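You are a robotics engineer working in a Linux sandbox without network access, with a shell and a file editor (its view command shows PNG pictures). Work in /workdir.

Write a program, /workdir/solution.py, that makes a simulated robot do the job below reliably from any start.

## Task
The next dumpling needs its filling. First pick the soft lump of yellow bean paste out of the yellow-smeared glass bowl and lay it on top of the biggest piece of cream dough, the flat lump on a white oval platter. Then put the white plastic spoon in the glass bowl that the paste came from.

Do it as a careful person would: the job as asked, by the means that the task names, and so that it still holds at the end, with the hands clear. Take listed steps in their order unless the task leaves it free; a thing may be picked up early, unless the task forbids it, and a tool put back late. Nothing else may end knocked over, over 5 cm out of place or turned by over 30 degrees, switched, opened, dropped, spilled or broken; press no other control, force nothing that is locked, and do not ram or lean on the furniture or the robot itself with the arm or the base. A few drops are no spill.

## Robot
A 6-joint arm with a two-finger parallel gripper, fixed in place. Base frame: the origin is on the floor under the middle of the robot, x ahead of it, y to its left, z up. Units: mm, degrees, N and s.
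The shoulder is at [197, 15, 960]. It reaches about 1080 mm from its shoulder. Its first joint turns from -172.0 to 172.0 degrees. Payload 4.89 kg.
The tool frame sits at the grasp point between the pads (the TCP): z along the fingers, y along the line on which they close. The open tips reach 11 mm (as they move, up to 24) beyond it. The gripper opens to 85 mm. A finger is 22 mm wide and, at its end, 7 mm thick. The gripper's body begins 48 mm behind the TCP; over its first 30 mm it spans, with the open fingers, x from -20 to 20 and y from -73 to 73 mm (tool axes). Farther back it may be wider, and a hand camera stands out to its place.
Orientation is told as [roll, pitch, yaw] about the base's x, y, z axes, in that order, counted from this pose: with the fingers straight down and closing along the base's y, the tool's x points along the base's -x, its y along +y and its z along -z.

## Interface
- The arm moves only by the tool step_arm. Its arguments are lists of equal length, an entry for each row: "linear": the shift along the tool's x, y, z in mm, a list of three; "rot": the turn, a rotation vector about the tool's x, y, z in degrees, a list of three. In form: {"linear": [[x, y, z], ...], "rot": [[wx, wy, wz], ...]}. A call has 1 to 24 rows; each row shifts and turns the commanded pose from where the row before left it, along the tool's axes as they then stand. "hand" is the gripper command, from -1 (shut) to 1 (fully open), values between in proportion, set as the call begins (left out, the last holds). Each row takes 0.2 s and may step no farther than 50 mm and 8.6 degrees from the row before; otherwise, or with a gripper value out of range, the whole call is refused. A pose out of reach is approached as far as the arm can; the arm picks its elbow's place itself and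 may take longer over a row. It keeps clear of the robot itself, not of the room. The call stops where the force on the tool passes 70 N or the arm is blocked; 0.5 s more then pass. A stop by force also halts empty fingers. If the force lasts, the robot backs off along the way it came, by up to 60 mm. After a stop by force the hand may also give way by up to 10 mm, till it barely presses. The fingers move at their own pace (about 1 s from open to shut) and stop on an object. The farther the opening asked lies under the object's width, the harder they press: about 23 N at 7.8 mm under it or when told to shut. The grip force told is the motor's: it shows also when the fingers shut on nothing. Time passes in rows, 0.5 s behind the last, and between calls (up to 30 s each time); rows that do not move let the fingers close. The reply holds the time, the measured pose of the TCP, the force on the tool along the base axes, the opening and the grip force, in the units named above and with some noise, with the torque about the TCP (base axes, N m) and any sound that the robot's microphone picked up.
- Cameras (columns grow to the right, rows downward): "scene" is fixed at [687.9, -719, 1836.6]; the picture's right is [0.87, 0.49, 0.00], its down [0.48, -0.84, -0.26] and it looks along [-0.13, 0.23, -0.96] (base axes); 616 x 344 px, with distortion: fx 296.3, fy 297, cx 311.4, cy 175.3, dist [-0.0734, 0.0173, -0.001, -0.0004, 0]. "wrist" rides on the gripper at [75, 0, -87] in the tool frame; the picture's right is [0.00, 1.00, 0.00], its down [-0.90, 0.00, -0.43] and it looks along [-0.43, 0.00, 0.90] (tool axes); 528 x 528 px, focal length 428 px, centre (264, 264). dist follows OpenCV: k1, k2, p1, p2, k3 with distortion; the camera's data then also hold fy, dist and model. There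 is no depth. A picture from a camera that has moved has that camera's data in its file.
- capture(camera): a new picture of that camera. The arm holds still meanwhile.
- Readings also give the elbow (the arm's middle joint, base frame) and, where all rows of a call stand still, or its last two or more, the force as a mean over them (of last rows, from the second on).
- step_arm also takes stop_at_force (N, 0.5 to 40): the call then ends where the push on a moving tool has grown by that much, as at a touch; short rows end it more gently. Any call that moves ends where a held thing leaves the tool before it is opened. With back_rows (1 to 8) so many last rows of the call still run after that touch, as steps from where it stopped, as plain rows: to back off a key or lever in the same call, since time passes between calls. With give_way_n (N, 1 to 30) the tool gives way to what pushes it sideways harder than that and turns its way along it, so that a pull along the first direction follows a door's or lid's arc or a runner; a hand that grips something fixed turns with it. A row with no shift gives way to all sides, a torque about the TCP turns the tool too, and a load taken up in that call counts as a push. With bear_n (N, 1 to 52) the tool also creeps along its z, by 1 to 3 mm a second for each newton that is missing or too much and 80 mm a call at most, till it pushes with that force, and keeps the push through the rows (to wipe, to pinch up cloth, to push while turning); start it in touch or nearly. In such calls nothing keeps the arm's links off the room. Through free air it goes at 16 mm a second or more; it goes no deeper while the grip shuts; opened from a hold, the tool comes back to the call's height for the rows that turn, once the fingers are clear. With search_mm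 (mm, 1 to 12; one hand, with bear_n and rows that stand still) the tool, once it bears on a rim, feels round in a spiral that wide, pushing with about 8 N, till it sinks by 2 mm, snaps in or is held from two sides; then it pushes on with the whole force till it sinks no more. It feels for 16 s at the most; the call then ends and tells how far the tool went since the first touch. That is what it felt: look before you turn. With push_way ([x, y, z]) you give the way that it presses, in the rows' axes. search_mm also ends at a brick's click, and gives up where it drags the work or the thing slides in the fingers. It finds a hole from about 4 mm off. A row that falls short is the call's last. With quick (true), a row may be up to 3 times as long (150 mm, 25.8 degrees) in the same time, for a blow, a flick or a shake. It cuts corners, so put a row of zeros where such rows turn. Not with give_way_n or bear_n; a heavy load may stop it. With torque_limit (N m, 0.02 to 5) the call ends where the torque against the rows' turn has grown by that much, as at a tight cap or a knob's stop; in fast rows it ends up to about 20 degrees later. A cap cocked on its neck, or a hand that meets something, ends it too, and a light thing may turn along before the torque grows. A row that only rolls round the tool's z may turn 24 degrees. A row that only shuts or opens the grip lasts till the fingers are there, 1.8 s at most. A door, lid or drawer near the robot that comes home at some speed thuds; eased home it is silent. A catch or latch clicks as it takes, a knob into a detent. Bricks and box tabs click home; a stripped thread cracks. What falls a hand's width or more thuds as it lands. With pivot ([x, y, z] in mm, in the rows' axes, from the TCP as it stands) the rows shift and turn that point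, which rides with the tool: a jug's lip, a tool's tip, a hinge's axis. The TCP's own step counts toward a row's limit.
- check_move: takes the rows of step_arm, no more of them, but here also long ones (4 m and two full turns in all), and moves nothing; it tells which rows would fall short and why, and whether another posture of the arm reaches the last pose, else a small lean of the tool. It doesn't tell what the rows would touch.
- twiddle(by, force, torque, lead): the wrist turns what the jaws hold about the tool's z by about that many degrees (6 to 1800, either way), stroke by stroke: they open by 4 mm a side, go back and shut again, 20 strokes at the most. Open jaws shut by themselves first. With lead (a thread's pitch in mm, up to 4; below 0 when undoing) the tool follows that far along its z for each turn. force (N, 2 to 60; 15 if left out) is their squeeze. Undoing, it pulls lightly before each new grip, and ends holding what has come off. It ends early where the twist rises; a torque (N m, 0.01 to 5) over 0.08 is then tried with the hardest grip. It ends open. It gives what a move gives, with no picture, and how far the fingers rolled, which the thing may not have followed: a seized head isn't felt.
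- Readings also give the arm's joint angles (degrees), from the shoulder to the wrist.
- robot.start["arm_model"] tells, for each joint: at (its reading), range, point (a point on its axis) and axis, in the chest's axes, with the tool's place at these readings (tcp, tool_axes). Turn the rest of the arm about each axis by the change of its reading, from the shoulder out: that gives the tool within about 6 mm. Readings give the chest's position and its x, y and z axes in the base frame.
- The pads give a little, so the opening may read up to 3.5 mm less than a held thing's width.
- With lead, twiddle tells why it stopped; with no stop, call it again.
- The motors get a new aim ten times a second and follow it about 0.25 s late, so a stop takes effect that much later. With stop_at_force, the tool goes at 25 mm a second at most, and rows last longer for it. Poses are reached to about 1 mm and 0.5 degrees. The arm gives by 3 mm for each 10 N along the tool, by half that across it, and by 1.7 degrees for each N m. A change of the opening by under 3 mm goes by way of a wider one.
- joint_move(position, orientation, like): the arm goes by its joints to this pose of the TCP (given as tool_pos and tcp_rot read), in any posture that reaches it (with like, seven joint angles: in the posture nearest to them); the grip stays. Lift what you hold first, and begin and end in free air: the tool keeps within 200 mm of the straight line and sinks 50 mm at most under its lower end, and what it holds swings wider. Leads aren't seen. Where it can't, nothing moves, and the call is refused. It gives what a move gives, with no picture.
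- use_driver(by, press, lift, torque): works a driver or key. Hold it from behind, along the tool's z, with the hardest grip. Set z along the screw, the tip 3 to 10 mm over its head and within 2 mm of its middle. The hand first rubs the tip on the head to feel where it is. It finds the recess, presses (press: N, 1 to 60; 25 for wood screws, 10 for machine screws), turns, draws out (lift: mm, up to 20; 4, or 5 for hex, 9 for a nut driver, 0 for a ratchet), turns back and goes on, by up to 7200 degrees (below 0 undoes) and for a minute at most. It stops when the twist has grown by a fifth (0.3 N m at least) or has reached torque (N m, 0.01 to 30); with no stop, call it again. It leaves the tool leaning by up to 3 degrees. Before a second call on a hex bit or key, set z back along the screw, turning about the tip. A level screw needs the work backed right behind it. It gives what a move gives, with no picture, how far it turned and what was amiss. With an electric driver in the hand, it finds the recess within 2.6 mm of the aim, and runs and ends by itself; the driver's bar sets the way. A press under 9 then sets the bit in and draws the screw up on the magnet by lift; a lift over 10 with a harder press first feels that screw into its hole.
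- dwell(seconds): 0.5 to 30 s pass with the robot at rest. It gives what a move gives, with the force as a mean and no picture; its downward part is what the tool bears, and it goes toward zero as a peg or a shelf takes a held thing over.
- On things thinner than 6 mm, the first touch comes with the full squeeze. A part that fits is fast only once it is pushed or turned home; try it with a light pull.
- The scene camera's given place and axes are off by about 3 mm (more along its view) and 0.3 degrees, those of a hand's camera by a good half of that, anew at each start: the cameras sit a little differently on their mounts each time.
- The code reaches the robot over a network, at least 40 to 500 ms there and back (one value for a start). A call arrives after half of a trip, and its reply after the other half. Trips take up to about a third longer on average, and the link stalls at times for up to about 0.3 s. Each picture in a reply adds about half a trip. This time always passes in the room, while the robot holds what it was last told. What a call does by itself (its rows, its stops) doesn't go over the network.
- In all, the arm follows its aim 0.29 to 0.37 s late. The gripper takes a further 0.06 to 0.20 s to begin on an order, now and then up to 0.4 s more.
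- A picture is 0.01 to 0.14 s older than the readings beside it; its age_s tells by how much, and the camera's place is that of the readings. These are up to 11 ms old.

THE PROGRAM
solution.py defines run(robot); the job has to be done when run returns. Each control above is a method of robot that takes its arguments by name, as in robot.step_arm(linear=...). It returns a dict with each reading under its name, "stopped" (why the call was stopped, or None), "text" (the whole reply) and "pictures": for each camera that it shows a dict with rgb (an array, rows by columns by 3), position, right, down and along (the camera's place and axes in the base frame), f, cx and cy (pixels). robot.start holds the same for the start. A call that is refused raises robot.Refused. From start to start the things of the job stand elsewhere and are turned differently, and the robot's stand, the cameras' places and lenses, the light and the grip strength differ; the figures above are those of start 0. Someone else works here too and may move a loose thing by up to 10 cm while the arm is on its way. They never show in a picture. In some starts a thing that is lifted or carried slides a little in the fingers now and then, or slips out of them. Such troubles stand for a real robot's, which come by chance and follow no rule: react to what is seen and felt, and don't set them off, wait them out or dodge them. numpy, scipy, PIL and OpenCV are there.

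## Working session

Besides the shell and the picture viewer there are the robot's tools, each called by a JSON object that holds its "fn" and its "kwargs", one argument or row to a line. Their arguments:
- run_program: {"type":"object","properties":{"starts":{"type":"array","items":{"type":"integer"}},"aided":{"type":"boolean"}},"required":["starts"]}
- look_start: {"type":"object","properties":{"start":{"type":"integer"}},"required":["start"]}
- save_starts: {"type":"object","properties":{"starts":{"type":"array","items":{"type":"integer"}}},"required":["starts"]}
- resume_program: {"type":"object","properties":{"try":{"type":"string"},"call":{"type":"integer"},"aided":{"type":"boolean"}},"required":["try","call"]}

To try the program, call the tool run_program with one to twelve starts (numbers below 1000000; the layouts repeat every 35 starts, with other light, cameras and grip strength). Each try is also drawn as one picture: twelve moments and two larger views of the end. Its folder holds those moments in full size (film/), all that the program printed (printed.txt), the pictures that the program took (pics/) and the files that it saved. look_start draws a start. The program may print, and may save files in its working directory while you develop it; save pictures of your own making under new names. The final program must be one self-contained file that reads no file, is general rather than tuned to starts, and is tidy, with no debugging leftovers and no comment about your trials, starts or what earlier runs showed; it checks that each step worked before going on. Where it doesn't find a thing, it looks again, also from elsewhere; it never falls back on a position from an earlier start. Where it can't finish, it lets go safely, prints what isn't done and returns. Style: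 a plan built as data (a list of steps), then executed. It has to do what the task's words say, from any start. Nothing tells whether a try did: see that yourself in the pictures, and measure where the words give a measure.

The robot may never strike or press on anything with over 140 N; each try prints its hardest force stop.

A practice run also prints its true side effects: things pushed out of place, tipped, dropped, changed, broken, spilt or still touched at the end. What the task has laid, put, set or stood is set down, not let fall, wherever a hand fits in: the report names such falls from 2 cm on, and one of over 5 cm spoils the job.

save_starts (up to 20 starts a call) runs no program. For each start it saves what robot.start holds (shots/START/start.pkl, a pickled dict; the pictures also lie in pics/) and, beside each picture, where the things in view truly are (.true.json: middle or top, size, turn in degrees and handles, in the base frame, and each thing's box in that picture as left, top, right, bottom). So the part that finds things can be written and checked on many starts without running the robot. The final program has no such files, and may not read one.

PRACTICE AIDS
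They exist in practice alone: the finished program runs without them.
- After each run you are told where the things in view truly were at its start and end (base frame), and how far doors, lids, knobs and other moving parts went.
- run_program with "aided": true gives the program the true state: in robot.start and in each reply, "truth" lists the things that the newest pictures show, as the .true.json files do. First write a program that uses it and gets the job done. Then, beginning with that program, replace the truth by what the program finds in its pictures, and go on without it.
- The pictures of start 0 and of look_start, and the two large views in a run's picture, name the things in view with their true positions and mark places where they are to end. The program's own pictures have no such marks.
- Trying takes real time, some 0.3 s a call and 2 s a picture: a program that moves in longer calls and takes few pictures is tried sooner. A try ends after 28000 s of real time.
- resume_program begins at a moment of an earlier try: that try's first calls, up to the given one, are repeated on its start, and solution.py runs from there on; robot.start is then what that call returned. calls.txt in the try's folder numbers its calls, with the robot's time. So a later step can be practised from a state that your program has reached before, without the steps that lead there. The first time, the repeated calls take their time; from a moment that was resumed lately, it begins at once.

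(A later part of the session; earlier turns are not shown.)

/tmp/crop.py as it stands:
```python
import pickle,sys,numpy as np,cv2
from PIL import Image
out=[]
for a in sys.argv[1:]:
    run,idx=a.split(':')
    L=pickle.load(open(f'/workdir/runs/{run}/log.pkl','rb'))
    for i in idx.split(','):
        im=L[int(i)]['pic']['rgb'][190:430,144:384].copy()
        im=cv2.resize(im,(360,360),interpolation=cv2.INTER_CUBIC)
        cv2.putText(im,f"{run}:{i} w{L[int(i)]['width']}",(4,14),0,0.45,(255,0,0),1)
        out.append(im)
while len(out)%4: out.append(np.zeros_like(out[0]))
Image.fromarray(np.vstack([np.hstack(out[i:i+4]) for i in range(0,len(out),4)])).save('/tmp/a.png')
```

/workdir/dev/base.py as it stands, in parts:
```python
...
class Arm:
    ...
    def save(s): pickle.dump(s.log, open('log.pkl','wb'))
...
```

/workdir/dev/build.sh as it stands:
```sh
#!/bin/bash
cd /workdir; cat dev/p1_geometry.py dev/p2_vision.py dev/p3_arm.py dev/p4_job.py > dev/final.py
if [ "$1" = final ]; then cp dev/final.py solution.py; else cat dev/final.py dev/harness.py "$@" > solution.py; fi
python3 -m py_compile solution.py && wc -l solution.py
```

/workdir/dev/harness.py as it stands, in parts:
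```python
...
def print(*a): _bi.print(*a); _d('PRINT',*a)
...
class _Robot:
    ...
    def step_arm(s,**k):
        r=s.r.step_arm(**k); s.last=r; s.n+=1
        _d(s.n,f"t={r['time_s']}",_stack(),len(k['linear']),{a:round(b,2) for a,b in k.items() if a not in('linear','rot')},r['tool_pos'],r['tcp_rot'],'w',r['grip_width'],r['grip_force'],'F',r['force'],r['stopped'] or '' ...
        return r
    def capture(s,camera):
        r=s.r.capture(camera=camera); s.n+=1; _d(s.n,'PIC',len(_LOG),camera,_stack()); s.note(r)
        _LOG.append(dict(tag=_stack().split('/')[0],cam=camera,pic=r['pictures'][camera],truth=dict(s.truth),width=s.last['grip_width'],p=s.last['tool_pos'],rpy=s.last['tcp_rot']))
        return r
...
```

View /tmp/a.png

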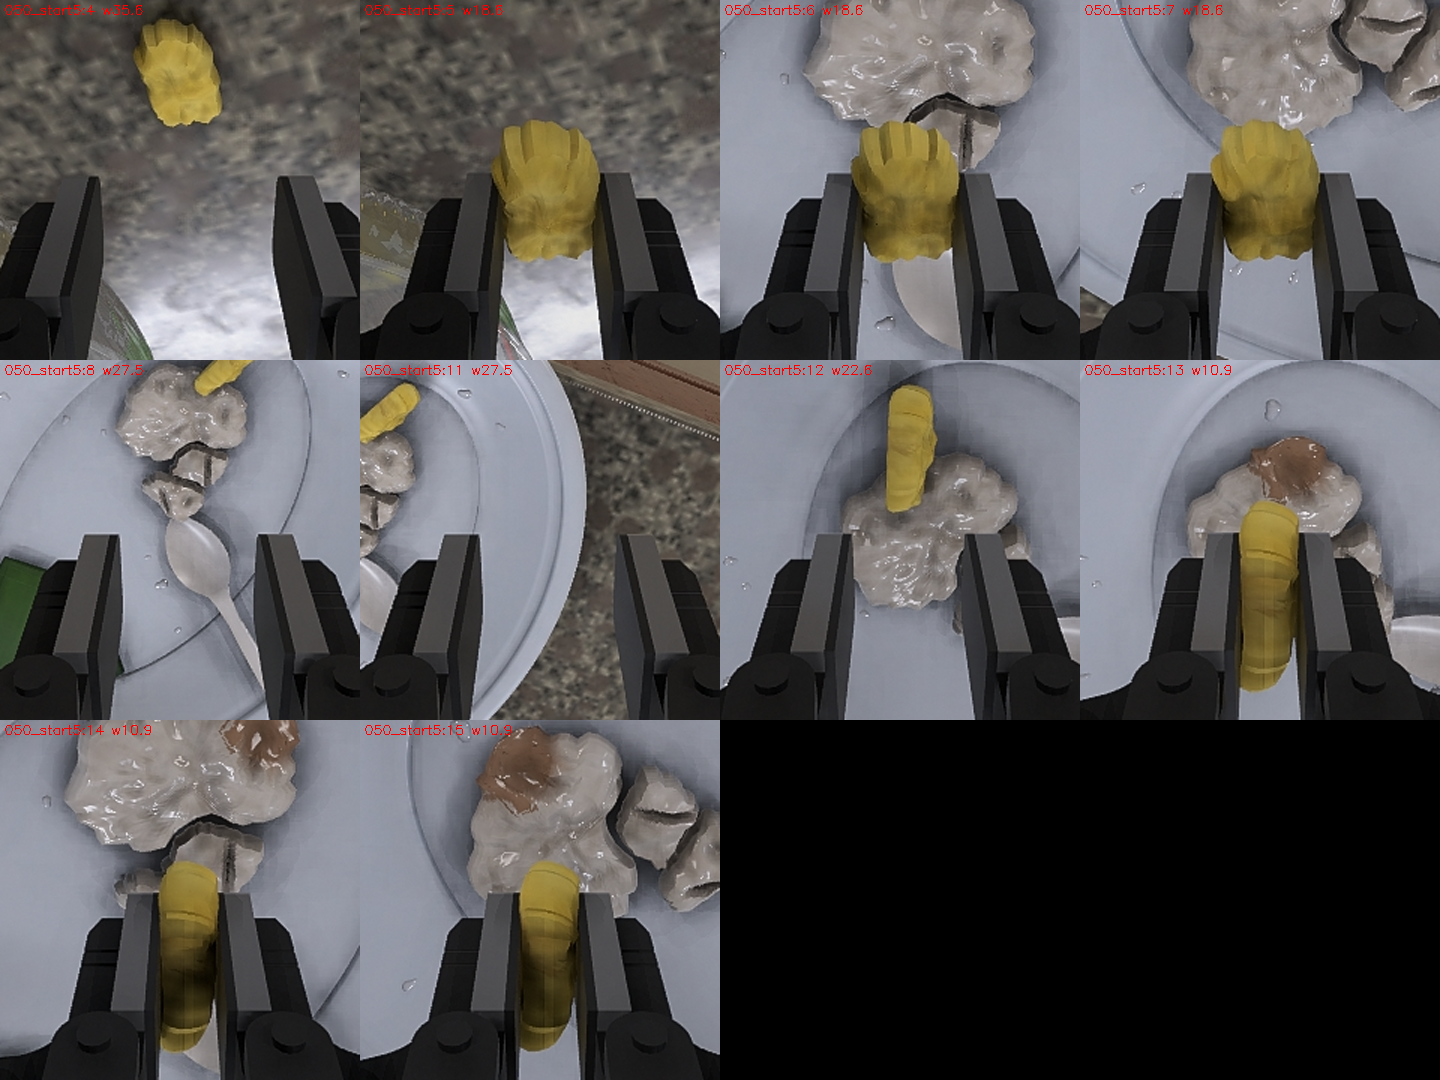

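```bash
cd /workdir; sed -n 53,64p runs/050_start5/debug.txt | cut -c1-260; ls runs/050_start5/film; sed -n 25,32p runs/050_start5/calls.txt
```

```text
25 t=48.1 lay_paste/move/send 16 {} [710.8, -309.9, 884.9] [0.1, -15.3, -114.8] w 18.6 0.5 F [-0.9, -0.7, 0.7]  
26 PIC 7 wrist lay_paste/paste_in_hand/view_of
      TRUE bean paste lump [710.0, -310.0, 864.0] None None
       find_lump (array([ 710.7, -310.6,  863.9]), 18, '->', (array([ 710.5, -310.8,  863.9]),), array([39.3, 16. ]))
27 t=50.6 lay_paste/lower/feel/send 8 {'stop_at_force': 2.5} [709.7, -308.8, 856.8] [0.1, -15.3, -114.8] w 18.6 0.5 F [-0.4, -0.8, 0.8]  
28 t=53.1 lay_paste/lower/feel/send 9 {'stop_at_force': 1.5} [710.1, -310.2, 843.3] [0.1, -15.3, -114.8] w 18.6 0.4 F [-1.5, -0.5, 0.3]  
       lower None
29 t=54.4 lay_paste/release/set_opening 1 {'hand': -0.35} [710.1, -310.2, 843.3] [0.1, -15.3, -114.8] w 27.5 0.0 F [-0.5, 0.3, -0.4]  
30 t=57.0 lay_paste/release/rise/move/send 9 {} [721.5, -285.2, 944.4] [0.1, -15.3, -114.8] w 27.5 0.1 F [-0.4, 1.0, -0.4]  
31 t=60.9 check_paste/lies_at/locate/look/move/send 16 {} [700.5, -306.3, 1017.7] [0.1, 5.2, -25.4] w 27.5 0.2 F [-0.6, 0.4, 0.5]  
32 PIC 8 wrist check_paste/lies_at/locate/look/view_of
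      TRUE bean paste lump [699.0, -283.0, 818.0] None None
00_0s.png
01_15s.png
02_21s.png
03_34s.png
04_40s.png
05_54s.png
06_61s.png
07_73s.png
08_80s.png
09_92s.png
10_97s.png
11_105s.png
25 48.1 s step_arm
26 48.2 s capture
27 50.6 s step_arm
28 53.1 s step_arm
29 54.4 s step_arm
30 57.0 s step_arm
31 60.9 s step_arm
32 61.0 s capture
```

View /workdir/runs/050_start5/film.png

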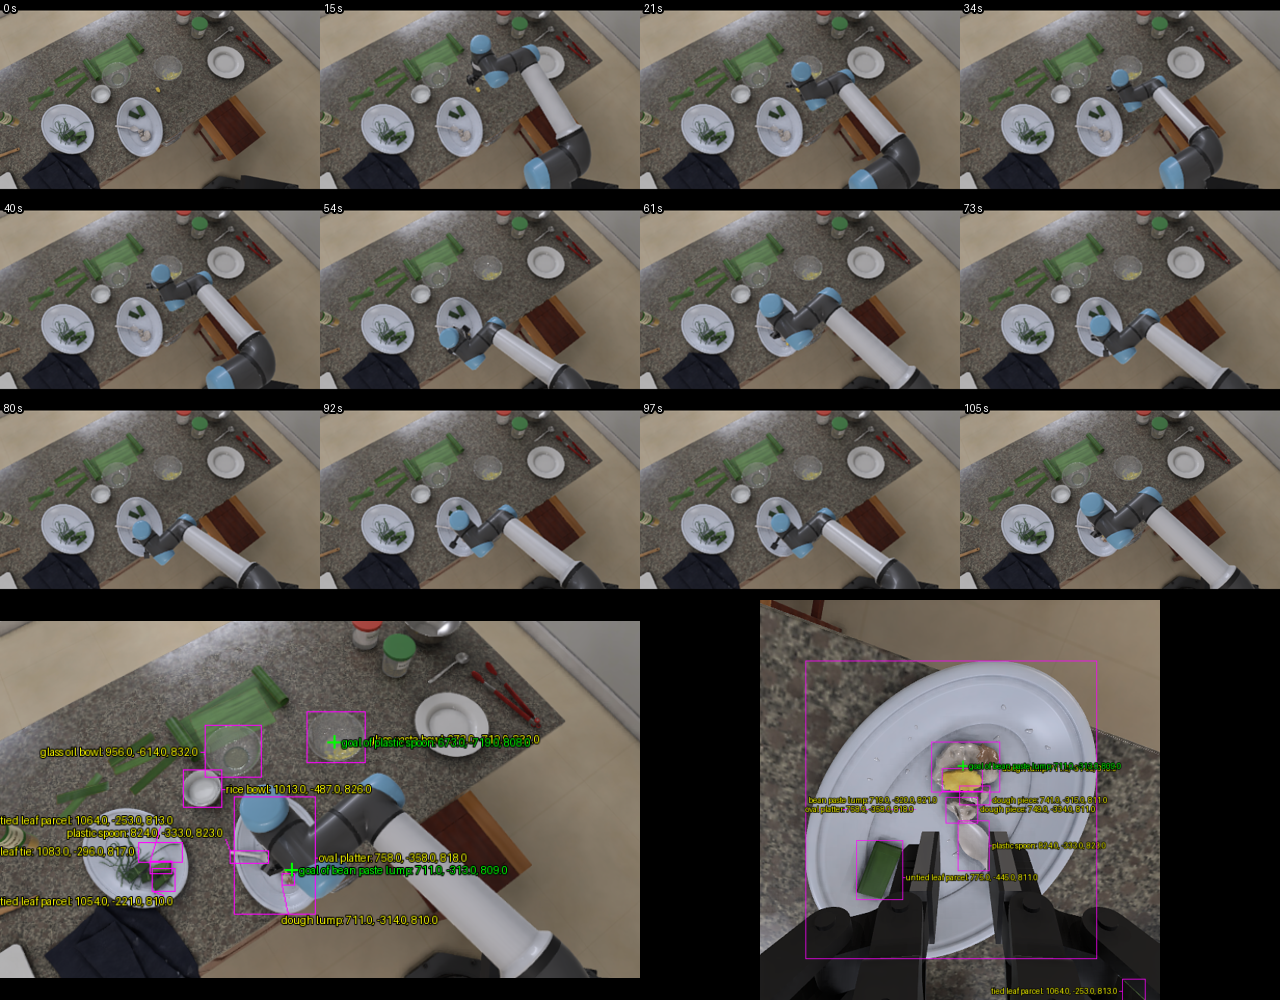

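```bash
cd /workdir; cat > solution.py <<'EOF'
import pickle,numpy as np
def run(robot):
    L=[]
    def cap(tag,r0):
        r=robot.capture(camera='wrist')
        t=[t['centre'] for t in r['truth'] if t['name']=='bean paste lump']
        print(tag,r0['tool_pos'],r0['grip_width'],t)
        L.append(dict(tag=tag,width=r0['grip_width'],pic=r['pictures']['wrist'])); pickle.dump(L,open('log.pkl','wb'))
    cap('low',robot.start)
    cap('open',robot.step_arm(linear=[[0,0,0]],rot=[[0,0,0]],hand=27.6/42.5-1))
    for k in range(4):
        cap('up',robot.step_arm(linear=[[0,0,-15]],rot=[[0,0,0]]))
EOF
```

```text
(no output)
```

{"fn": "resume_program", "kwargs": {
  "try": "050_start5",
  "call": 28,
  "aided": true
}}

```text
start 5: the program ran to its end; ended at 63 s after 11 calls; force stops 0; side effects: none; picture: runs/051_start5/film.png
truly, at the start (base frame, mm): bean paste lump middle [706.0, -595.0, 805.0]; dough lump middle [712.0, -313.0, 810.0]; plastic spoon middle [824.0, -334.0, 823.0], turned -174.0 degrees; glass paste bowl middle [673.0, -719.0, 832.0], turned -42.0 degrees
truly, at the end (base frame, mm): bean paste lump middle [704.0, -300.0, 823.0]; dough lump middle [712.0, -313.0, 810.0]; plastic spoon middle [824.0, -334.0, 823.0], turned -174.0 degrees; glass paste bowl middle [673.0, -719.0, 832.0], turned -42.0 degrees; dough piece middle [741.0, -315.0, 811.0]; dough piece middle [749.0, -334.0, 811.0]; oval platter middle [758.0, -358.0, 818.0], turned -150.0 degrees; untied leaf parcel middle [806.0, -416.0, 810.0]; untied leaf parcel middle [775.0, -445.0, 811.0]; tied leaf parcel middle [1054.0, -221.0, 810.0]; tied leaf parcel middle [1064.0, -253.0, 813.0]; rice bowl middle [1013.0, -487.0, 826.0], turned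 -135.0 degrees; leaf tie middle [1083.0, -296.0, 817.0]; tied leaf parcel middle [1091.0, -224.0, 810.0]; glass oil bowl middle [956.0, -614.0, 832.0], turned -135.0 degrees; tie offcut middle [1122.0, -195.0, 810.0]
truly, parts that move: second island drawer unit drawer slides from 0 (shut) to 475 (open) mm: 0 at the start, 0 to 0 on the way, 0 at the end; third island drawer unit drawer slides from 0 (shut) to 475 (open) mm: 0 at the start, 0 to 0 on the way, 0 at the end
low [709.8, -309.8, 843.3] 18.9 [[709.0, -310.0, 822.0]]
open [709.8, -309.8, 843.4] 27.5 [[707.0, -308.0, 822.0]]
up [711.3, -305.9, 858.4] 27.5 [[704.0, -300.0, 823.0]]
up [713.8, -302.2, 873.4] 27.5 [[704.0, -300.0, 823.0]]
up [715.4, -298.6, 886.8] 27.5 [[704.0, -300.0, 823.0]]
up [718.0, -294.1, 901.7] 27.5 [[704.0, -300.0, 823.0]]
```

```bash
cd /workdir; python3 /tmp/crop.py 051_start5:0,1,2,3
```

```text
(no output)
```

View /tmp/a.png

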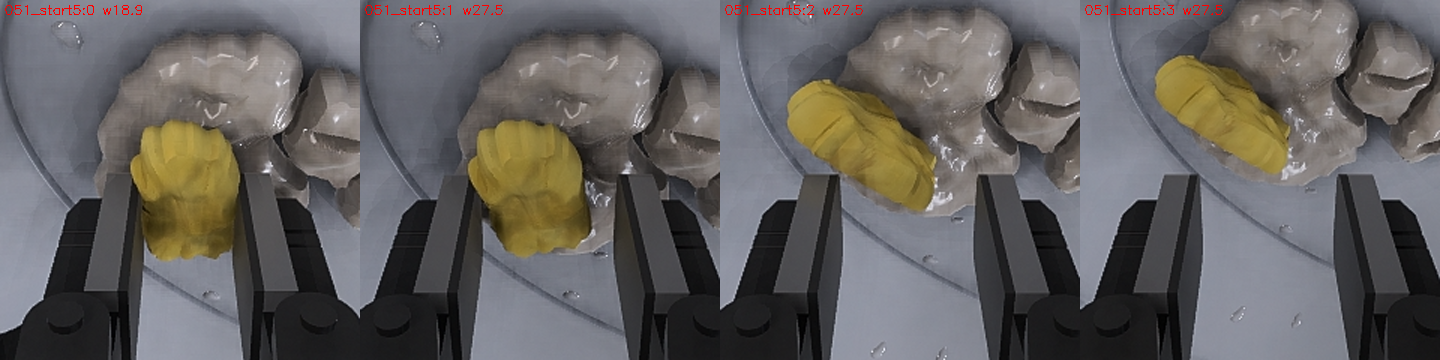

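```bash
cd /workdir; cat > solution.py <<'EOF'
import pickle,numpy as np
def run(robot):
    L=[]
    def cap(tag,r0):
        r=robot.capture(camera='wrist')
        t=[t['centre'] for t in r['truth'] if t['name']=='bean paste lump']
        print(tag,r0['tool_pos'],r0['grip_width'],t)
        L.append(dict(tag=tag,width=r0['grip_width'],pic=r['pictures']['wrist'])); pickle.dump(L,open('log.pkl','wb'))
    cap('open',robot.step_arm(linear=[[0,0,0]],rot=[[0,0,0]],hand=40/42.5-1))
    cap('wait',robot.step_arm(linear=[[0,0,0]]*5,rot=[[0,0,0]]*5))
    for k in range(2):
        cap('up',robot.step_arm(linear=[[0,0,-15]],rot=[[0,0,0]]))
EOF
```

```text
(no output)
```

{"fn": "resume_program", "kwargs": {
  "try": "050_start5",
  "call": 28,
  "aided": true
}}

```text
start 5: the program ran to its end; ended at 63 s after 8 calls; force stops 0; side effects: none; picture: runs/052_start5/film.png
truly, at the start (base frame, mm): bean paste lump middle [706.0, -595.0, 805.0]; dough lump middle [712.0, -313.0, 810.0]; plastic spoon middle [824.0, -334.0, 823.0], turned -174.0 degrees; glass paste bowl middle [673.0, -719.0, 832.0], turned -42.0 degrees
truly, at the end (base frame, mm): bean paste lump middle [686.0, -296.0, 814.0]; dough lump middle [712.0, -313.0, 810.0]; plastic spoon middle [824.0, -334.0, 823.0], turned -174.0 degrees; glass paste bowl middle [673.0, -719.0, 832.0], turned -42.0 degrees; dough piece middle [741.0, -315.0, 811.0]; dough piece middle [749.0, -334.0, 811.0]; oval platter middle [758.0, -358.0, 818.0], turned -150.0 degrees; untied leaf parcel middle [806.0, -416.0, 810.0]; untied leaf parcel middle [775.0, -445.0, 811.0]; leaf shred middle [547.0, -494.0, 801.0]; leaf shred middle [553.0, -503.0, 801.0]; tied leaf parcel middle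 [1054.0, -221.0, 810.0]; rice bowl middle [1013.0, -487.0, 826.0], turned -135.0 degrees; tied leaf parcel middle [1064.0, -253.0, 813.0]; leaf tie middle [1083.0, -296.0, 817.0]; tied leaf parcel middle [1091.0, -224.0, 810.0]
open [709.8, -309.8, 843.3] 39.7 [[703.0, -305.0, 822.0]]
wait [709.8, -309.8, 843.3] 39.7 [[703.0, -305.0, 822.0]]
up [712.2, -305.7, 858.8] 39.7 [[685.0, -296.0, 814.0]]
up [713.9, -302.5, 873.0] 39.7 [[686.0, -296.0, 814.0]]
```

```bash
cd /workdir; python3 /tmp/crop.py 052_start5:0,1,2,3
```

```text
(no output)
```

View /tmp/a.png

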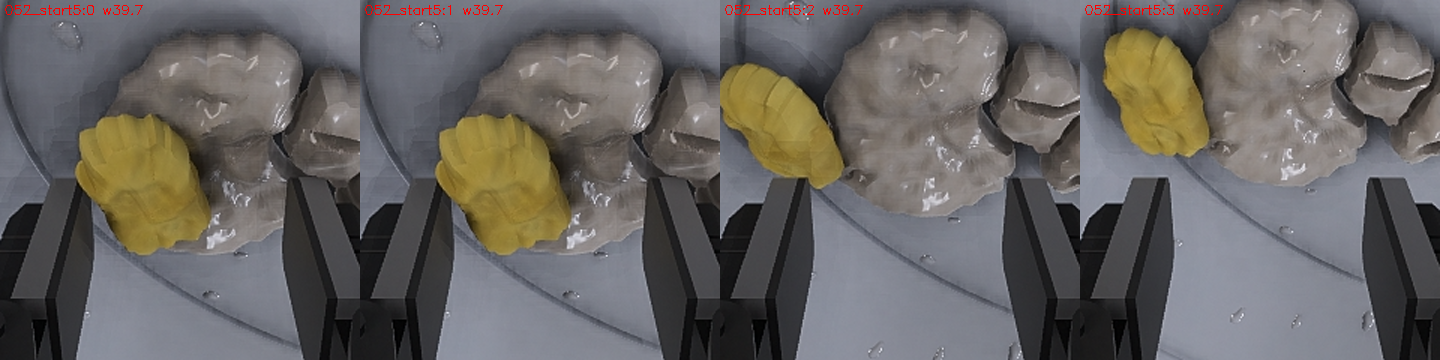

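```bash
cd /workdir; cat > /tmp/rel.py <<'EOF'
import pickle,numpy as np
def run(robot):
    L=[]
    def cap(tag,r0):
        r=robot.capture(camera='wrist')
        t=[t['centre'] for t in r['truth'] if t['name']=='bean paste lump']
        print(tag,r0['tool_pos'],r0['grip_width'],r0['force'],t)
        L.append(dict(tag=tag,width=r0['grip_width'],pic=r['pictures']['wrist'])); pickle.dump(L,open('log.pkl','wb'))
    def so(w): cap('open',robot.step_arm(linear=[[0,0,0]],rot=[[0,0,0]],hand=w/42.5-1))
    def mv(v,n): cap('mv',robot.step_arm(linear=[v]*n,rot=[[0,0,0]]*n))
EOF
(cat /tmp/rel.py; echo "    so(23); mv([0,0,-1],6); mv([0,0,-1],6); mv([0,0,-2],10)") > solution.py
```

```text
(no output)
```

{"fn": "resume_program", "kwargs": {
  "try": "050_start5",
  "call": 28,
  "aided": true
}}

```text
start 5: the program ran to its end; ended at 66 s after 8 calls; force stops 0; side effects: none; picture: runs/053_start5/film.png
truly, at the start (base frame, mm): bean paste lump middle [706.0, -595.0, 805.0]; dough lump middle [712.0, -313.0, 810.0]; plastic spoon middle [824.0, -334.0, 823.0], turned -174.0 degrees; glass paste bowl middle [673.0, -719.0, 832.0], turned -42.0 degrees
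truly, at the end (base frame, mm): bean paste lump middle [705.0, -301.0, 824.0]; dough lump middle [712.0, -313.0, 810.0]; plastic spoon middle [824.0, -334.0, 823.0], turned -174.0 degrees; glass paste bowl middle [673.0, -719.0, 832.0], turned -42.0 degrees; dough piece middle [741.0, -315.0, 811.0]; dough piece middle [749.0, -334.0, 811.0]; oval platter middle [758.0, -358.0, 818.0], turned -150.0 degrees; untied leaf parcel middle [806.0, -416.0, 810.0]; untied leaf parcel middle [775.0, -445.0, 811.0]; rice bowl middle [1013.0, -487.0, 826.0], turned -135.0 degrees; tied leaf parcel middle [1054.0, -221.0, 810.0]; tied leaf parcel middle [1064.0, -253.0, 813.0]; leaf tie middle [1083.0, -296.0, 817.0]; tied leaf parcel middle [1091.0, -224.0, 810.0]; glass oil bowl middle [956.0, -614.0, 832.0], turned -135.0 degrees; tie offcut middle [1122.0, -195.0, 810.0]
open [709.8, -309.8, 843.3] 22.9 [0.4, 0.4, -0.2] [[709.0, -310.0, 821.0]]
mv [711.3, -307.1, 849.1] 22.9 [-0.1, 0.1, 0.4] [[709.0, -308.0, 823.0]]
mv [711.2, -306.0, 855.3] 22.9 [-0.1, -0.2, 0.1] [[709.0, -306.0, 826.0]]
mv [714.1, -303.4, 875.4] 22.9 [0.2, -0.1, -0.1] [[705.0, -301.0, 824.0]]
```

```bash
cd /workdir; (cat /tmp/rel.py; echo "    so(27.5); mv([0,0,-1],6); mv([0,0,-1],6); mv([0,0,-2],10)") > solution.py
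```

```text
(no output)
```

{"fn": "resume_program", "kwargs": {
  "try": "050_start5",
  "call": 28,
  "aided": true
}}

```text
start 5: the program ran to its end; ended at 66 s after 8 calls; force stops 0; side effects: none; picture: runs/054_start5/film.png
truly, at the start (base frame, mm): bean paste lump middle [706.0, -595.0, 805.0]; dough lump middle [712.0, -313.0, 810.0]; plastic spoon middle [824.0, -334.0, 823.0], turned -174.0 degrees; glass paste bowl middle [673.0, -719.0, 832.0], turned -42.0 degrees
truly, at the end (base frame, mm): bean paste lump middle [684.0, -298.0, 813.0]; dough lump middle [712.0, -313.0, 810.0]; plastic spoon middle [824.0, -334.0, 823.0], turned -174.0 degrees; glass paste bowl middle [673.0, -719.0, 832.0], turned -42.0 degrees; dough piece middle [741.0, -315.0, 811.0]; dough piece middle [749.0, -334.0, 811.0]; oval platter middle [758.0, -358.0, 818.0], turned -150.0 degrees; untied leaf parcel middle [806.0, -416.0, 810.0]; untied leaf parcel middle [775.0, -445.0, 811.0]; rice bowl middle [1013.0, -487.0, 826.0], turned -135.0 degrees; tied leaf parcel middle [1054.0, -221.0, 810.0]; tied leaf parcel middle [1064.0, -253.0, 813.0]; leaf tie middle [1083.0, -296.0, 817.0]; tied leaf parcel middle [1091.0, -224.0, 810.0]; glass oil bowl middle [956.0, -614.0, 832.0], turned -135.0 degrees; tie offcut middle [1122.0, -195.0, 810.0]
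open [709.8, -309.8, 843.3] 27.7 [0.4, 0.4, -0.2] [[707.0, -308.0, 822.0]]
mv [711.5, -307.1, 849.1] 27.7 [-0.1, 0.1, 0.4] [[708.0, -307.0, 823.0]]
mv [711.6, -306.1, 855.2] 27.7 [-0.1, -0.2, 0.1] [[707.0, -304.0, 825.0]]
mv [714.0, -303.4, 875.2] 27.7 [0.2, -0.1, -0.2] [[684.0, -298.0, 813.0]]
```

```bash
cd /workdir; python3 /tmp/crop.py 053_start5:0,1,2,3 054_start5:0,1,2,3
```

```text
(no output)
```

View /tmp/a.png

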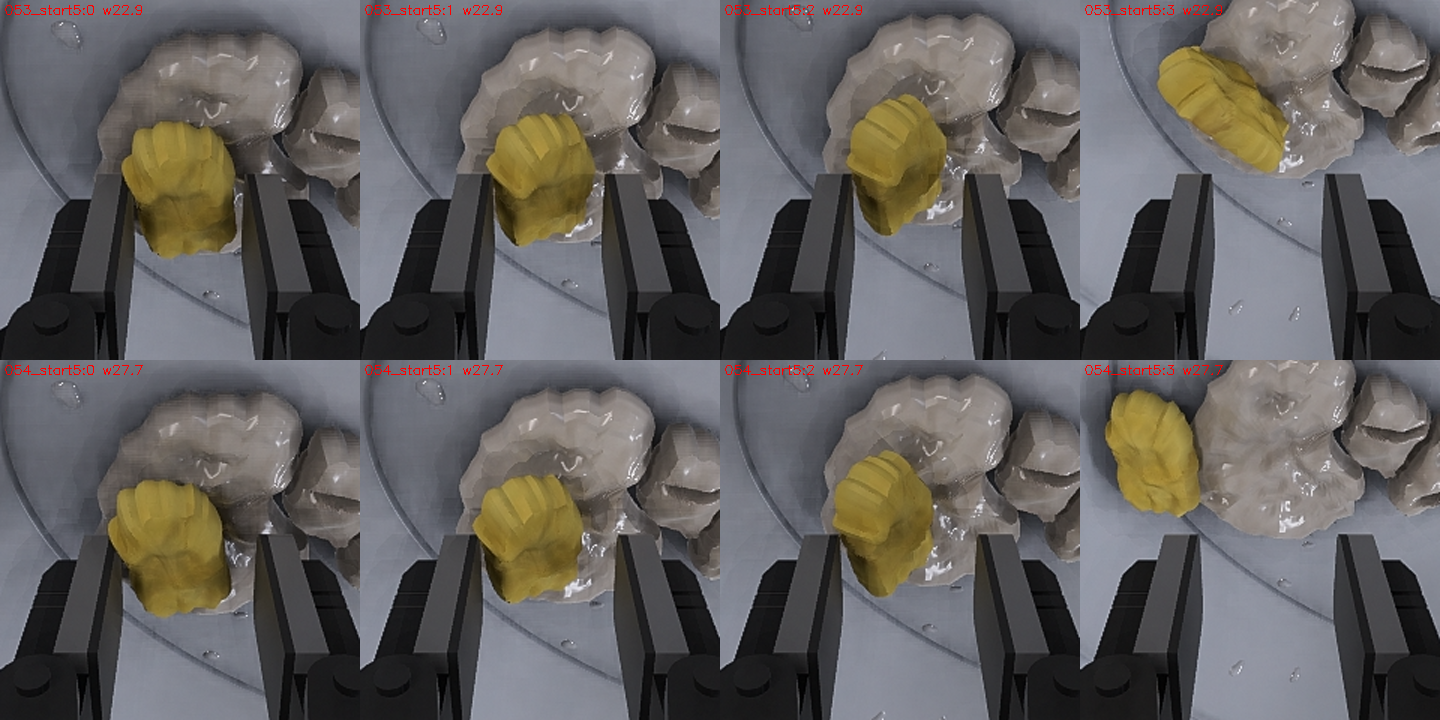

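```bash
cd /workdir; dev/build.sh final; awk 'length>100' solution.py; python3 -m pyflakes solution.py 2>&1 | head; grep -n -i -E "start [0-9]|trial|debug|truth|open\(|pickle" solution.py; sed -n '/def pinches/,/yield/p' solution.py; md5sum solution.py; cp solution.py dev/final_v1.py
```

```text
1116 solution.py
python3.13: No module named pyflakes
    def pinches(self, lump, clutter):
        """Ways to pinch the lump: across it or, where room is short, by its ends."""
        axis, bowl = long_axis(lump.outline), self.expected(BOWL)
        for quarter, skew, tilt in product(range(4), range(-20, 21, 10), range(-30, 31, 5)):
            heading, end_on = axis + 90 * quarter + skew, quarter % 2
            opening = breadth(lump.outline, heading) + PINCH_ROOM
            share = self.squeeze - end_on * (0.185 + 0.002 * abs(skew))
            closed = share * breadth(lump.outline, heading - skew)
            tips = lump.at + np.clip(0.3 * tilt, -6, 6) * direction(heading)
            pose = backed(Pose(tips, heading, tilt), tip_reach(closed))
            pose = shifted(pose, (lump.at[2] - LUMP_MIDDLE - tips_height(pose, closed)) * UP)
            sight = to_world(backed(pose, 60), CAMERA_AT) - lump.at
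            through_glass = (apart(lump.at + sight * BOWL_HEIGHT / sight[2], bowl) - 15
                             < BOWL_RADIUS < apart(lump.at, bowl))
            offsets = np.abs(to_tool(Pose(tips, heading, 0), clutter))
            underfoot = np.sum((offsets[:, 0] < 12) & (offsets[:, 1] < opening / 2 + 8))
            cost = (0.6 * abs(skew) + abs(tilt) + end_on * (25 + abs(skew) + 0.1 * tilt ** 2)
                    + 30 * through_glass + 0.25 * underfoot
                    + 0.03 * abs(wrap(heading - self.arm.outward(lump.at))))
            yield self.pick_option(cost, pose, opening, closed)
52f2378ff765548dbfe1a239cc8d858d  solution.py
```

{"fn": "run_program", "kwargs": {
  "starts": [115,116,117,118,119,120,121,122,123,124,125,126]
}}

```text
start 115: the program ran to its end; ended at 155 s after 64 calls; force stops 0; side effects: none; picture: runs/055_start115/film.png
truly, at the start (base frame, mm): bean paste lump middle [671.0, -489.0, 805.0]; dough lump middle [677.0, -207.0, 810.0]; plastic spoon middle [788.0, -228.0, 823.0], turned -174.0 degrees; glass paste bowl middle [575.0, -540.0, 832.0], turned 17.0 degrees; dough piece middle [706.0, -209.0, 811.0]; dough piece middle [713.0, -228.0, 811.0]
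truly, at the end (base frame, mm): bean paste lump middle [673.0, -206.0, 821.0]; dough lump middle [677.0, -207.0, 810.0]; plastic spoon middle [582.0, -548.0, 831.0], turned 133.0 degrees; glass paste bowl middle [575.0, -540.0, 832.0], turned 17.0 degrees; dough piece middle [706.0, -209.0, 811.0]; dough piece middle [713.0, -228.0, 811.0]; oval platter middle [723.0, -252.0, 818.0], turned -151.0 degrees; untied leaf parcel middle [771.0, -310.0, 810.0]; untied leaf parcel middle [739.0, -339.0, 811.0]; leaf shred middle [518.0, -397.0, 801.0]; glass oil bowl middle [921.0, -509.0, 832.0], turned -135.0 degrees
truly, parts that move: top island drawer unit drawer slides from 0 (shut) to 475 (open) mm: 0 at the start, 0 to 0 on the way, 0 at the end
Done: the paste lies on the dough and the spoon in the paste bowl.

start 116: the program ran to its end; ended at 150 s after 65 calls; force stops 0; side effects: none; picture: runs/055_start116/film.png
truly, at the start (base frame, mm): bean paste lump middle [741.0, -560.0, 805.0]; dough lump middle [748.0, -277.0, 810.0]; plastic spoon middle [859.0, -298.0, 823.0], turned -174.0 degrees; glass paste bowl middle [727.0, -759.0, 832.0], turned -174.0 degrees; leaf shred middle [583.0, -459.0, 801.0]; leaf shred middle [588.0, -468.0, 801.0]; dough piece middle [776.0, -280.0, 811.0]; dough piece middle [784.0, -298.0, 811.0]; oval platter middle [793.0, -323.0, 818.0], turned -150.0 degrees
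truly, at the end (base frame, mm): bean paste lump middle [744.0, -275.0, 821.0]; dough lump middle [748.0, -277.0, 810.0]; plastic spoon middle [726.0, -763.0, 831.0], turned 102.0 degrees; glass paste bowl middle [724.0, -756.0, 832.0], turned -174.0 degrees; dough piece middle [776.0, -280.0, 811.0]; dough piece middle [784.0, -298.0, 811.0]; oval platter middle [793.0, -323.0, 818.0], turned -150.0 degrees; untied leaf parcel middle [842.0, -380.0, 810.0]; untied leaf parcel middle [810.0, -410.0, 811.0]; tie offcut middle [1065.0, -179.0, 814.0]; rice bowl middle [1049.0, -452.0, 826.0], turned -135.0 degrees; tied leaf parcel middle [1089.0, -185.0, 810.0]; tied leaf parcel middle [1099.0, -218.0, 813.0]; leaf tie middle [1119.0, -260.0, 817.0]; glass oil bowl middle [992.0, -579.0, 832.0], turned -135.0 degrees; tied leaf parcel middle [1127.0, -188.0, 810.0]
truly, parts that move: top island drawer unit drawer slides from 0 (shut) to 475 (open) mm: 0 at the start, 0 to 0 on the way, 0 at the end
put spoon: the spoon did not come to rest in the bowl
put spoon: the spoon did not come to rest in the bowl
Done: the paste lies on the dough and the spoon in the paste bowl.

start 117: the program ran to its end; ended at 144 s after 64 calls; force stops 0; side effects: none; picture: runs/055_start117/film.png
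truly, at the start (base frame, mm): bean paste lump middle [706.0, -595.0, 805.0]; dough lump middle [712.0, -313.0, 810.0]; plastic spoon middle [824.0, -334.0, 823.0], turned -174.0 degrees; glass paste bowl middle [619.0, -658.0, 832.0], turned -3.0 degrees; dough piece middle [741.0, -316.0, 811.0]; dough piece middle [749.0, -334.0, 811.0]; oval platter middle [758.0, -358.0, 818.0], turned -151.0 degrees
truly, at the end (base frame, mm): bean paste lump middle [712.0, -315.0, 821.0]; dough lump middle [712.0, -313.0, 810.0]; plastic spoon middle [627.0, -667.0, 831.0], turned 131.0 degrees; glass paste bowl middle [620.0, -658.0, 832.0], turned -3.0 degrees; dough piece middle [741.0, -316.0, 811.0]; dough piece middle [749.0, -334.0, 811.0]; oval platter middle [758.0, -358.0, 818.0], turned -151.0 degrees; untied leaf parcel middle [806.0, -416.0, 810.0]; untied leaf parcel middle [775.0, -445.0, 811.0]; rice bowl middle [1013.0, -487.0, 826.0], turned -135.0 degrees; glass oil bowl middle [956.0, -615.0, 832.0], turned -135.0 degrees
truly, parts that move: top island drawer unit drawer slides from 0 (shut) to 475 (open) mm: 0 at the start, 0 to 0 on the way, 0 at the end
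Done: the paste lies on the dough and the spoon in the paste bowl.

start 118: the program ran to its end; ended at 109 s after 54 calls; force stops 0; side effects: none; picture: runs/055_start118/film.png
truly, at the start (base frame, mm): bean paste lump middle [706.0, -524.0, 805.0]; dough lump middle [712.0, -242.0, 810.0]; plastic spoon middle [824.0, -263.0, 823.0], turned -174.0 degrees; glass paste bowl middle [532.0, -643.0, 832.0], turned 143.0 degrees; dough piece middle [741.0, -245.0, 811.0]; dough piece middle [749.0, -263.0, 811.0]; oval platter middle [758.0, -288.0, 818.0], turned -150.0 degrees; untied leaf parcel middle [806.0, -345.0, 810.0]; untied leaf parcel middle [775.0, -374.0, 811.0]
truly, at the end (base frame, mm): bean paste lump middle [706.0, -243.0, 821.0]; dough lump middle [712.0, -242.0, 810.0]; plastic spoon middle [539.0, -655.0, 832.0], turned 126.0 degrees; glass paste bowl middle [532.0, -643.0, 832.0], turned 142.0 degrees; dough piece middle [741.0, -245.0, 811.0]; dough piece middle [749.0, -263.0, 811.0]; oval platter middle [758.0, -287.0, 818.0], turned -150.0 degrees; untied leaf parcel middle [806.0, -345.0, 810.0]; untied leaf parcel middle [775.0, -374.0, 811.0]; rice bowl middle [1013.0, -417.0, 826.0], turned -135.0 degrees; glass oil bowl middle [956.0, -544.0, 832.0], turned -135.0 degrees
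truly, parts that move: top island drawer unit drawer slides from 0 (shut) to 475 (open) mm: 0 at the start, 0 to 0 on the way, 0 at the end
Done: the paste lies on the dough and the spoon in the paste bowl.

start 119: the program ran to its end; ended at 122 s after 64 calls; force stops 0; side effects: none; picture: runs/055_start119/film.png
truly, at the start (base frame, mm): bean paste lump middle [741.0, -489.0, 805.0]; dough lump middle [748.0, -207.0, 810.0]; plastic spoon middle [859.0, -227.0, 823.0], turned -174.0 degrees; glass paste bowl middle [638.0, -539.0, 832.0], turned -151.0 degrees; leaf shred middle [583.0, -388.0, 801.0]; leaf shred middle [588.0, -397.0, 801.0]
truly, at the end (base frame, mm): bean paste lump middle [747.0, -205.0, 822.0]; dough lump middle [748.0, -207.0, 810.0]; plastic spoon middle [649.0, -545.0, 831.0], turned 139.0 degrees; glass paste bowl middle [638.0, -539.0, 832.0], turned -152.0 degrees; dough piece middle [776.0, -209.0, 811.0]; dough piece middle [784.0, -228.0, 811.0]; oval platter middle [793.0, -252.0, 818.0], turned -150.0 degrees; untied leaf parcel middle [842.0, -309.0, 810.0]; untied leaf parcel middle [810.0, -339.0, 811.0]; tie offcut middle [1065.0, -108.0, 814.0]; rice bowl middle [1049.0, -381.0, 826.0], turned -135.0 degrees; tied leaf parcel middle [1089.0, -115.0, 810.0]; tied leaf parcel middle [1099.0, -147.0, 813.0]; leaf tie middle [1119.0, -189.0, 817.0]; glass oil bowl middle [992.0, -508.0, 832.0], turned -135.0 degrees; tied leaf parcel middle [1127.0, -118.0, 810.0]
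Done: the paste lies on the dough and the spoon in the paste bowl.

start 120: the program ran to its end; ended at 227 s after 106 calls; force stops 0; side effects: none; picture: runs/055_start120/film.png
truly, at the start (base frame, mm): bean paste lump middle [741.0, -489.0, 805.0]; dough lump middle [748.0, -207.0, 810.0]; plastic spoon middle [859.0, -227.0, 823.0], turned -174.0 degrees; glass paste bowl middle [677.0, -602.0, 832.0], turned 70.0 degrees; dough piece middle [776.0, -209.0, 811.0]
truly, at the end (base frame, mm): bean paste lump middle [747.0, -204.0, 822.0]; dough lump middle [748.0, -207.0, 810.0]; plastic spoon middle [687.0, -608.0, 831.0], turned 136.0 degrees; glass paste bowl middle [677.0, -602.0, 832.0], turned 70.0 degrees; dough piece middle [776.0, -209.0, 811.0]; dough piece middle [784.0, -228.0, 811.0]; oval platter middle [793.0, -252.0, 818.0], turned -150.0 degrees; untied leaf parcel middle [842.0, -309.0, 810.0]; untied leaf parcel middle [810.0, -339.0, 811.0]; leaf shred middle [588.0, -397.0, 801.0]; rice bowl middle [1049.0, -381.0, 826.0], turned -135.0 degrees; tied leaf parcel middle [1089.0, -115.0, 810.0]; tied leaf parcel middle [1099.0, -147.0, 813.0]; leaf tie middle [1119.0, -189.0, 817.0]; glass oil bowl middle [992.0, -508.0, 832.0], turned -135.0 degrees; tied leaf parcel middle [1127.0, -118.0, 810.0]
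truly, parts that move: top island drawer unit drawer slides from 0 (shut) to 475 (open) mm: 0 at the start, 0 to 0 on the way, 0 at the end
lay paste: the bean paste is not in the hand
check paste: the paste does not lie on the dough
lay paste: the bean paste is not in the hand
check paste: the paste does not lie on the dough
Done: the paste lies on the dough and the spoon in the paste bowl.

start 121: the program ran to its end; ended at 105 s after 54 calls; force stops 0; side effects: none; picture: runs/055_start121/film.png
truly, at the start (base frame, mm): bean paste lump middle [741.0, -560.0, 805.0]; dough lump middle [748.0, -277.0, 810.0]; plastic spoon middle [859.0, -298.0, 823.0], turned -174.0 degrees; glass paste bowl middle [704.0, -759.0, 832.0], turned -56.0 degrees; dinner plate middle [368.0, -820.0, 812.0], turned -135.0 degrees
truly, at the end (base frame, mm): bean paste lump middle [758.0, -289.0, 820.0]; dough lump middle [748.0, -277.0, 810.0]; plastic spoon middle [708.0, -762.0, 831.0], turned 130.0 degrees; glass paste bowl middle [704.0, -759.0, 832.0], turned -56.0 degrees; dough piece middle [776.0, -280.0, 811.0]; dough piece middle [784.0, -298.0, 811.0]; oval platter middle [793.0, -323.0, 818.0], turned -151.0 degrees; untied leaf parcel middle [842.0, -380.0, 810.0]; untied leaf parcel middle [810.0, -410.0, 811.0]; rice bowl middle [1049.0, -452.0, 826.0], turned -135.0 degrees; tied leaf parcel middle [1089.0, -186.0, 810.0]; tied leaf parcel middle [1099.0, -218.0, 813.0]; leaf tie middle [1119.0, -260.0, 817.0]; glass oil bowl middle [992.0, -579.0, 832.0], turned -135.0 degrees; tied leaf parcel middle [1127.0, -189.0, 810.0]
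truly, parts that move: top island drawer unit drawer slides from 0 (shut) to 475 (open) mm: 0 at the start, 0 to 0 on the way, 0 at the end
Done: the paste lies on the dough and the spoon in the paste bowl.

start 122: the program ran to its end; ended at 112 s after 54 calls; force stops 0; side effects: none; picture: runs/055_start122/film.png
truly, at the start (base frame, mm): bean paste lump middle [706.0, -524.0, 805.0]; dough lump middle [712.0, -242.0, 810.0]; plastic spoon middle [824.0, -263.0, 823.0], turned -174.0 degrees; glass paste bowl middle [579.0, -632.0, 832.0], turned 179.0 degrees; dough piece middle [741.0, -245.0, 811.0]
truly, at the end (base frame, mm): bean paste lump middle [710.0, -243.0, 821.0]; dough lump middle [712.0, -242.0, 810.0]; plastic spoon middle [587.0, -642.0, 832.0], turned 131.0 degrees; glass paste bowl middle [579.0, -632.0, 832.0], turned 179.0 degrees; dough piece middle [741.0, -245.0, 811.0]; dough piece middle [749.0, -263.0, 811.0]; oval platter middle [758.0, -287.0, 818.0], turned -150.0 degrees; untied leaf parcel middle [806.0, -345.0, 810.0]; untied leaf parcel middle [775.0, -374.0, 811.0]; rice bowl middle [1013.0, -417.0, 826.0], turned -135.0 degrees; tied leaf parcel middle [1054.0, -150.0, 810.0]; tied leaf parcel middle [1064.0, -182.0, 813.0]; leaf tie middle [1083.0, -225.0, 817.0]; glass oil bowl middle [956.0, -544.0, 832.0], turned -135.0 degrees
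truly, parts that move: top island drawer unit drawer slides from 0 (shut) to 475 (open) mm: 0 at the start, 0 to 0 on the way, 0 at the end
Done: the paste lies on the dough and the spoon in the paste bowl.

start 123: the program ran to its end; ended at 101 s after 54 calls; force stops 0; side effects: none; picture: runs/055_start123/film.png
truly, at the start (base frame, mm): bean paste lump middle [635.0, -524.0, 805.0]; dough lump middle [642.0, -242.0, 810.0]; plastic spoon middle [753.0, -263.0, 823.0], turned -174.0 degrees; glass paste bowl middle [596.0, -686.0, 832.0], turned -9.0 degrees; leaf shred middle [476.0, -424.0, 801.0]; leaf shred middle [482.0, -433.0, 801.0]; dough piece middle [670.0, -245.0, 811.0]; dough piece middle [678.0, -263.0, 811.0]; oval platter middle [687.0, -288.0, 818.0], turned -150.0 degrees
truly, at the end (base frame, mm): bean paste lump middle [639.0, -244.0, 821.0]; dough lump middle [642.0, -242.0, 810.0]; plastic spoon middle [599.0, -694.0, 831.0], turned 127.0 degrees; glass paste bowl middle [596.0, -685.0, 832.0], turned -8.0 degrees; dough piece middle [670.0, -245.0, 811.0]; dough piece middle [678.0, -263.0, 811.0]; oval platter middle [687.0, -288.0, 818.0], turned -150.0 degrees; untied leaf parcel middle [736.0, -345.0, 810.0]; untied leaf parcel middle [704.0, -375.0, 811.0]; rice bowl middle [943.0, -417.0, 826.0], turned -135.0 degrees; tied leaf parcel middle [983.0, -150.0, 810.0]; tied leaf parcel middle [993.0, -182.0, 813.0]; leaf tie middle [1013.0, -225.0, 817.0]; glass oil bowl middle [886.0, -544.0, 832.0], turned -135.0 degrees
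truly, parts that move: top island drawer unit drawer slides from 0 (shut) to 475 (open) mm: 0 at the start, 0 to 0 on the way, 0 at the end
Done: the paste lies on the dough and the spoon in the paste bowl.

start 124: the program ran to its end; ended at 164 s after 82 calls; force stops 0; side effects: none; picture: runs/055_start124/film.png
truly, at the start (base frame, mm): bean paste lump middle [741.0, -560.0, 805.0]; dough lump middle [748.0, -277.0, 810.0]; plastic spoon middle [859.0, -298.0, 823.0], turned -174.0 degrees; glass paste bowl middle [721.0, -680.0, 832.0], turned -168.0 degrees; dough piece middle [776.0, -280.0, 811.0]; dough piece middle [784.0, -298.0, 811.0]; oval platter middle [793.0, -323.0, 818.0], turned -150.0 degrees; untied leaf parcel middle [810.0, -410.0, 811.0]; untied leaf parcel middle [842.0, -380.0, 810.0]
truly, at the end (base frame, mm): bean paste lump middle [745.0, -275.0, 821.0]; dough lump middle [748.0, -277.0, 810.0]; plastic spoon middle [732.0, -691.0, 832.0], turned 135.0 degrees; glass paste bowl middle [721.0, -680.0, 832.0], turned -168.0 degrees; dough piece middle [776.0, -280.0, 811.0]; dough piece middle [785.0, -298.0, 810.0]; oval platter middle [793.0, -323.0, 818.0], turned -150.0 degrees; untied leaf parcel middle [842.0, -380.0, 810.0]; untied leaf parcel middle [810.0, -410.0, 811.0]; rice bowl middle [1049.0, -452.0, 826.0], turned -135.0 degrees; tied leaf parcel middle [1089.0, -185.0, 810.0]; tied leaf parcel middle [1099.0, -218.0, 813.0]; leaf tie middle [1119.0, -260.0, 817.0]; glass oil bowl middle [992.0, -579.0, 832.0], turned -135.0 degrees
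truly, parts that move: top island drawer unit drawer slides from 0 (shut) to 475 (open) mm: 0 at the start, 0 to 0 on the way, 0 at the end
check paste: the paste does not lie on the dough
Done: the paste lies on the dough and the spoon in the paste bowl.

start 125: the program ran to its end; ended at 192 s after 186 calls; force stops 0; side effects: paste is still touched; picture: runs/055_start125/film.png
truly, at the start (base frame, mm): bean paste lump middle [706.0, -524.0, 805.0]; dough lump middle [712.0, -242.0, 810.0]; plastic spoon middle [824.0, -263.0, 823.0], turned -174.0 degrees; glass paste bowl middle [670.0, -621.0, 832.0], turned -136.0 degrees; dinner plate middle [332.0, -785.0, 812.0], turned -135.0 degrees; tongs middle [170.0, -927.0, 815.0], turned -43.0 degrees
truly, at the end (base frame, mm): bean paste lump middle [728.0, -577.0, 969.0]; dough lump middle [712.0, -242.0, 810.0]; plastic spoon middle [824.0, -263.0, 823.0], turned -174.0 degrees; glass paste bowl middle [670.0, -621.0, 832.0], turned -136.0 degrees; untied leaf parcel middle [775.0, -374.0, 811.0]; glass oil bowl middle [956.0, -544.0, 832.0], turned -135.0 degrees; untied leaf parcel middle [806.0, -345.0, 810.0]; oval platter middle [758.0, -288.0, 818.0], turned -150.0 degrees; banana leaf middle [1009.0, -677.0, 801.0]; dough piece middle [749.0, -263.0, 811.0]; rice bowl middle [1013.0, -417.0, 826.0], turned -135.0 degrees; banana leaf middle [1028.0, -691.0, 808.0]; dough piece middle [741.0, -245.0, 811.0]
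lay paste: the bean paste is not in the hand
check paste: the bean paste is not to be seen
check paste: the bean paste is not to be seen
check paste: the bean paste is not to be seen
check paste: the bean paste is not to be seen
check paste: the bean paste is not to be seen
check paste: the bean paste is not to be seen
check paste: the bean paste is not to be seen
Not done: see that it lies there; grip the spoon; lift it; put it in the paste bowl; see that it lies there; see that the paste has stayed on the dough

start 126: the program ran to its end; ended at 113 s after 54 calls; force stops 0; side effects: none; picture: runs/055_start126/film.png
truly, at the start (base frame, mm): bean paste lump middle [741.0, -489.0, 805.0]; dough lump middle [748.0, -207.0, 810.0]; plastic spoon middle [859.0, -227.0, 823.0], turned -174.0 degrees; glass paste bowl middle [693.0, -711.0, 832.0], turned -86.0 degrees
truly, at the end (base frame, mm): bean paste lump middle [747.0, -209.0, 821.0]; dough lump middle [748.0, -207.0, 810.0]; plastic spoon middle [702.0, -721.0, 832.0], turned 131.0 degrees; glass paste bowl middle [693.0, -711.0, 832.0], turned -86.0 degrees; dough piece middle [776.0, -209.0, 811.0]; dough piece middle [784.0, -228.0, 811.0]; oval platter middle [793.0, -252.0, 818.0], turned -150.0 degrees; untied leaf parcel middle [842.0, -309.0, 810.0]; untied leaf parcel middle [810.0, -339.0, 811.0]; rice bowl middle [1049.0, -381.0, 826.0], turned -135.0 degrees; tied leaf parcel middle [1089.0, -115.0, 810.0]; tied leaf parcel middle [1099.0, -147.0, 813.0]; leaf tie middle [1119.0, -189.0, 817.0]; glass oil bowl middle [992.0, -508.0, 832.0], turned -135.0 degrees
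truly, parts that move: top island drawer unit drawer slides from 0 (shut) to 475 (open) mm: 0 at the start, 0 to 0 on the way, 0 at the end
Done: the paste lies on the dough and the spoon in the paste bowl.
```

```bash
cd /workdir; ls runs/055_start125/pics | head -30 | tr '\n' ' '; cat > /tmp/cropf.py <<'EOF'
import sys,glob,numpy as np,cv2
from PIL import Image
# cropf.py mode run:i,j,k (index among wrist pictures) ; mode c=crop, f=full
mode=sys.argv[1]; out=[]
for a in sys.argv[2:]:
    run,idx=a.split(':')
    F=sorted(glob.glob(f'/workdir/runs/{run}/pics/*wrist.png'))
    for i in idx.split(','):
        if int(i)>=len(F): continue
        im=np.array(Image.open(F[int(i)]).convert('RGB'))
        if mode=='c': im=im[170:430,134:394].copy()
        im=cv2.resize(im,(300,300),interpolation=cv2.INTER_AREA if mode!='c' else cv2.INTER_CUBIC)
        cv2.putText(im,f"{run[4:]}:{i} {F[int(i)].split('/')[-1][:3]}",(4,14),0,0.45,(255,0,0),1)
        out.append(im)
while len(out)%4: out.append(np.zeros_like(out[0]))
Image.fromarray(np.vstack([np.hstack(out[i:i+4]) for i in range(0,len(out),4)])).save('/tmp/a.png')
EOF
python3 /tmp/cropf.py c 055_start125:4,5,6,7,8,9,10,20
```

```text
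000_scene.json 000_scene.png 000_wrist.json 000_wrist.png 002_wrist.json 002_wrist.png 005_wrist.json 005_wrist.png 008_wrist.json 008_wrist.png 010_wrist.json 010_wrist.png 016_wrist.json 016_wrist.png 031_wrist.json 031_wrist.png 035_wrist.json 035_wrist.png 037_wrist.json 037_wrist.png 038_scene.json 038_scene.png 040_wrist.json 040_wrist.png 041_scene.json 041_scene.png 043_wrist.json 043_wrist.png 044_scene.json 044_scene.png 
```

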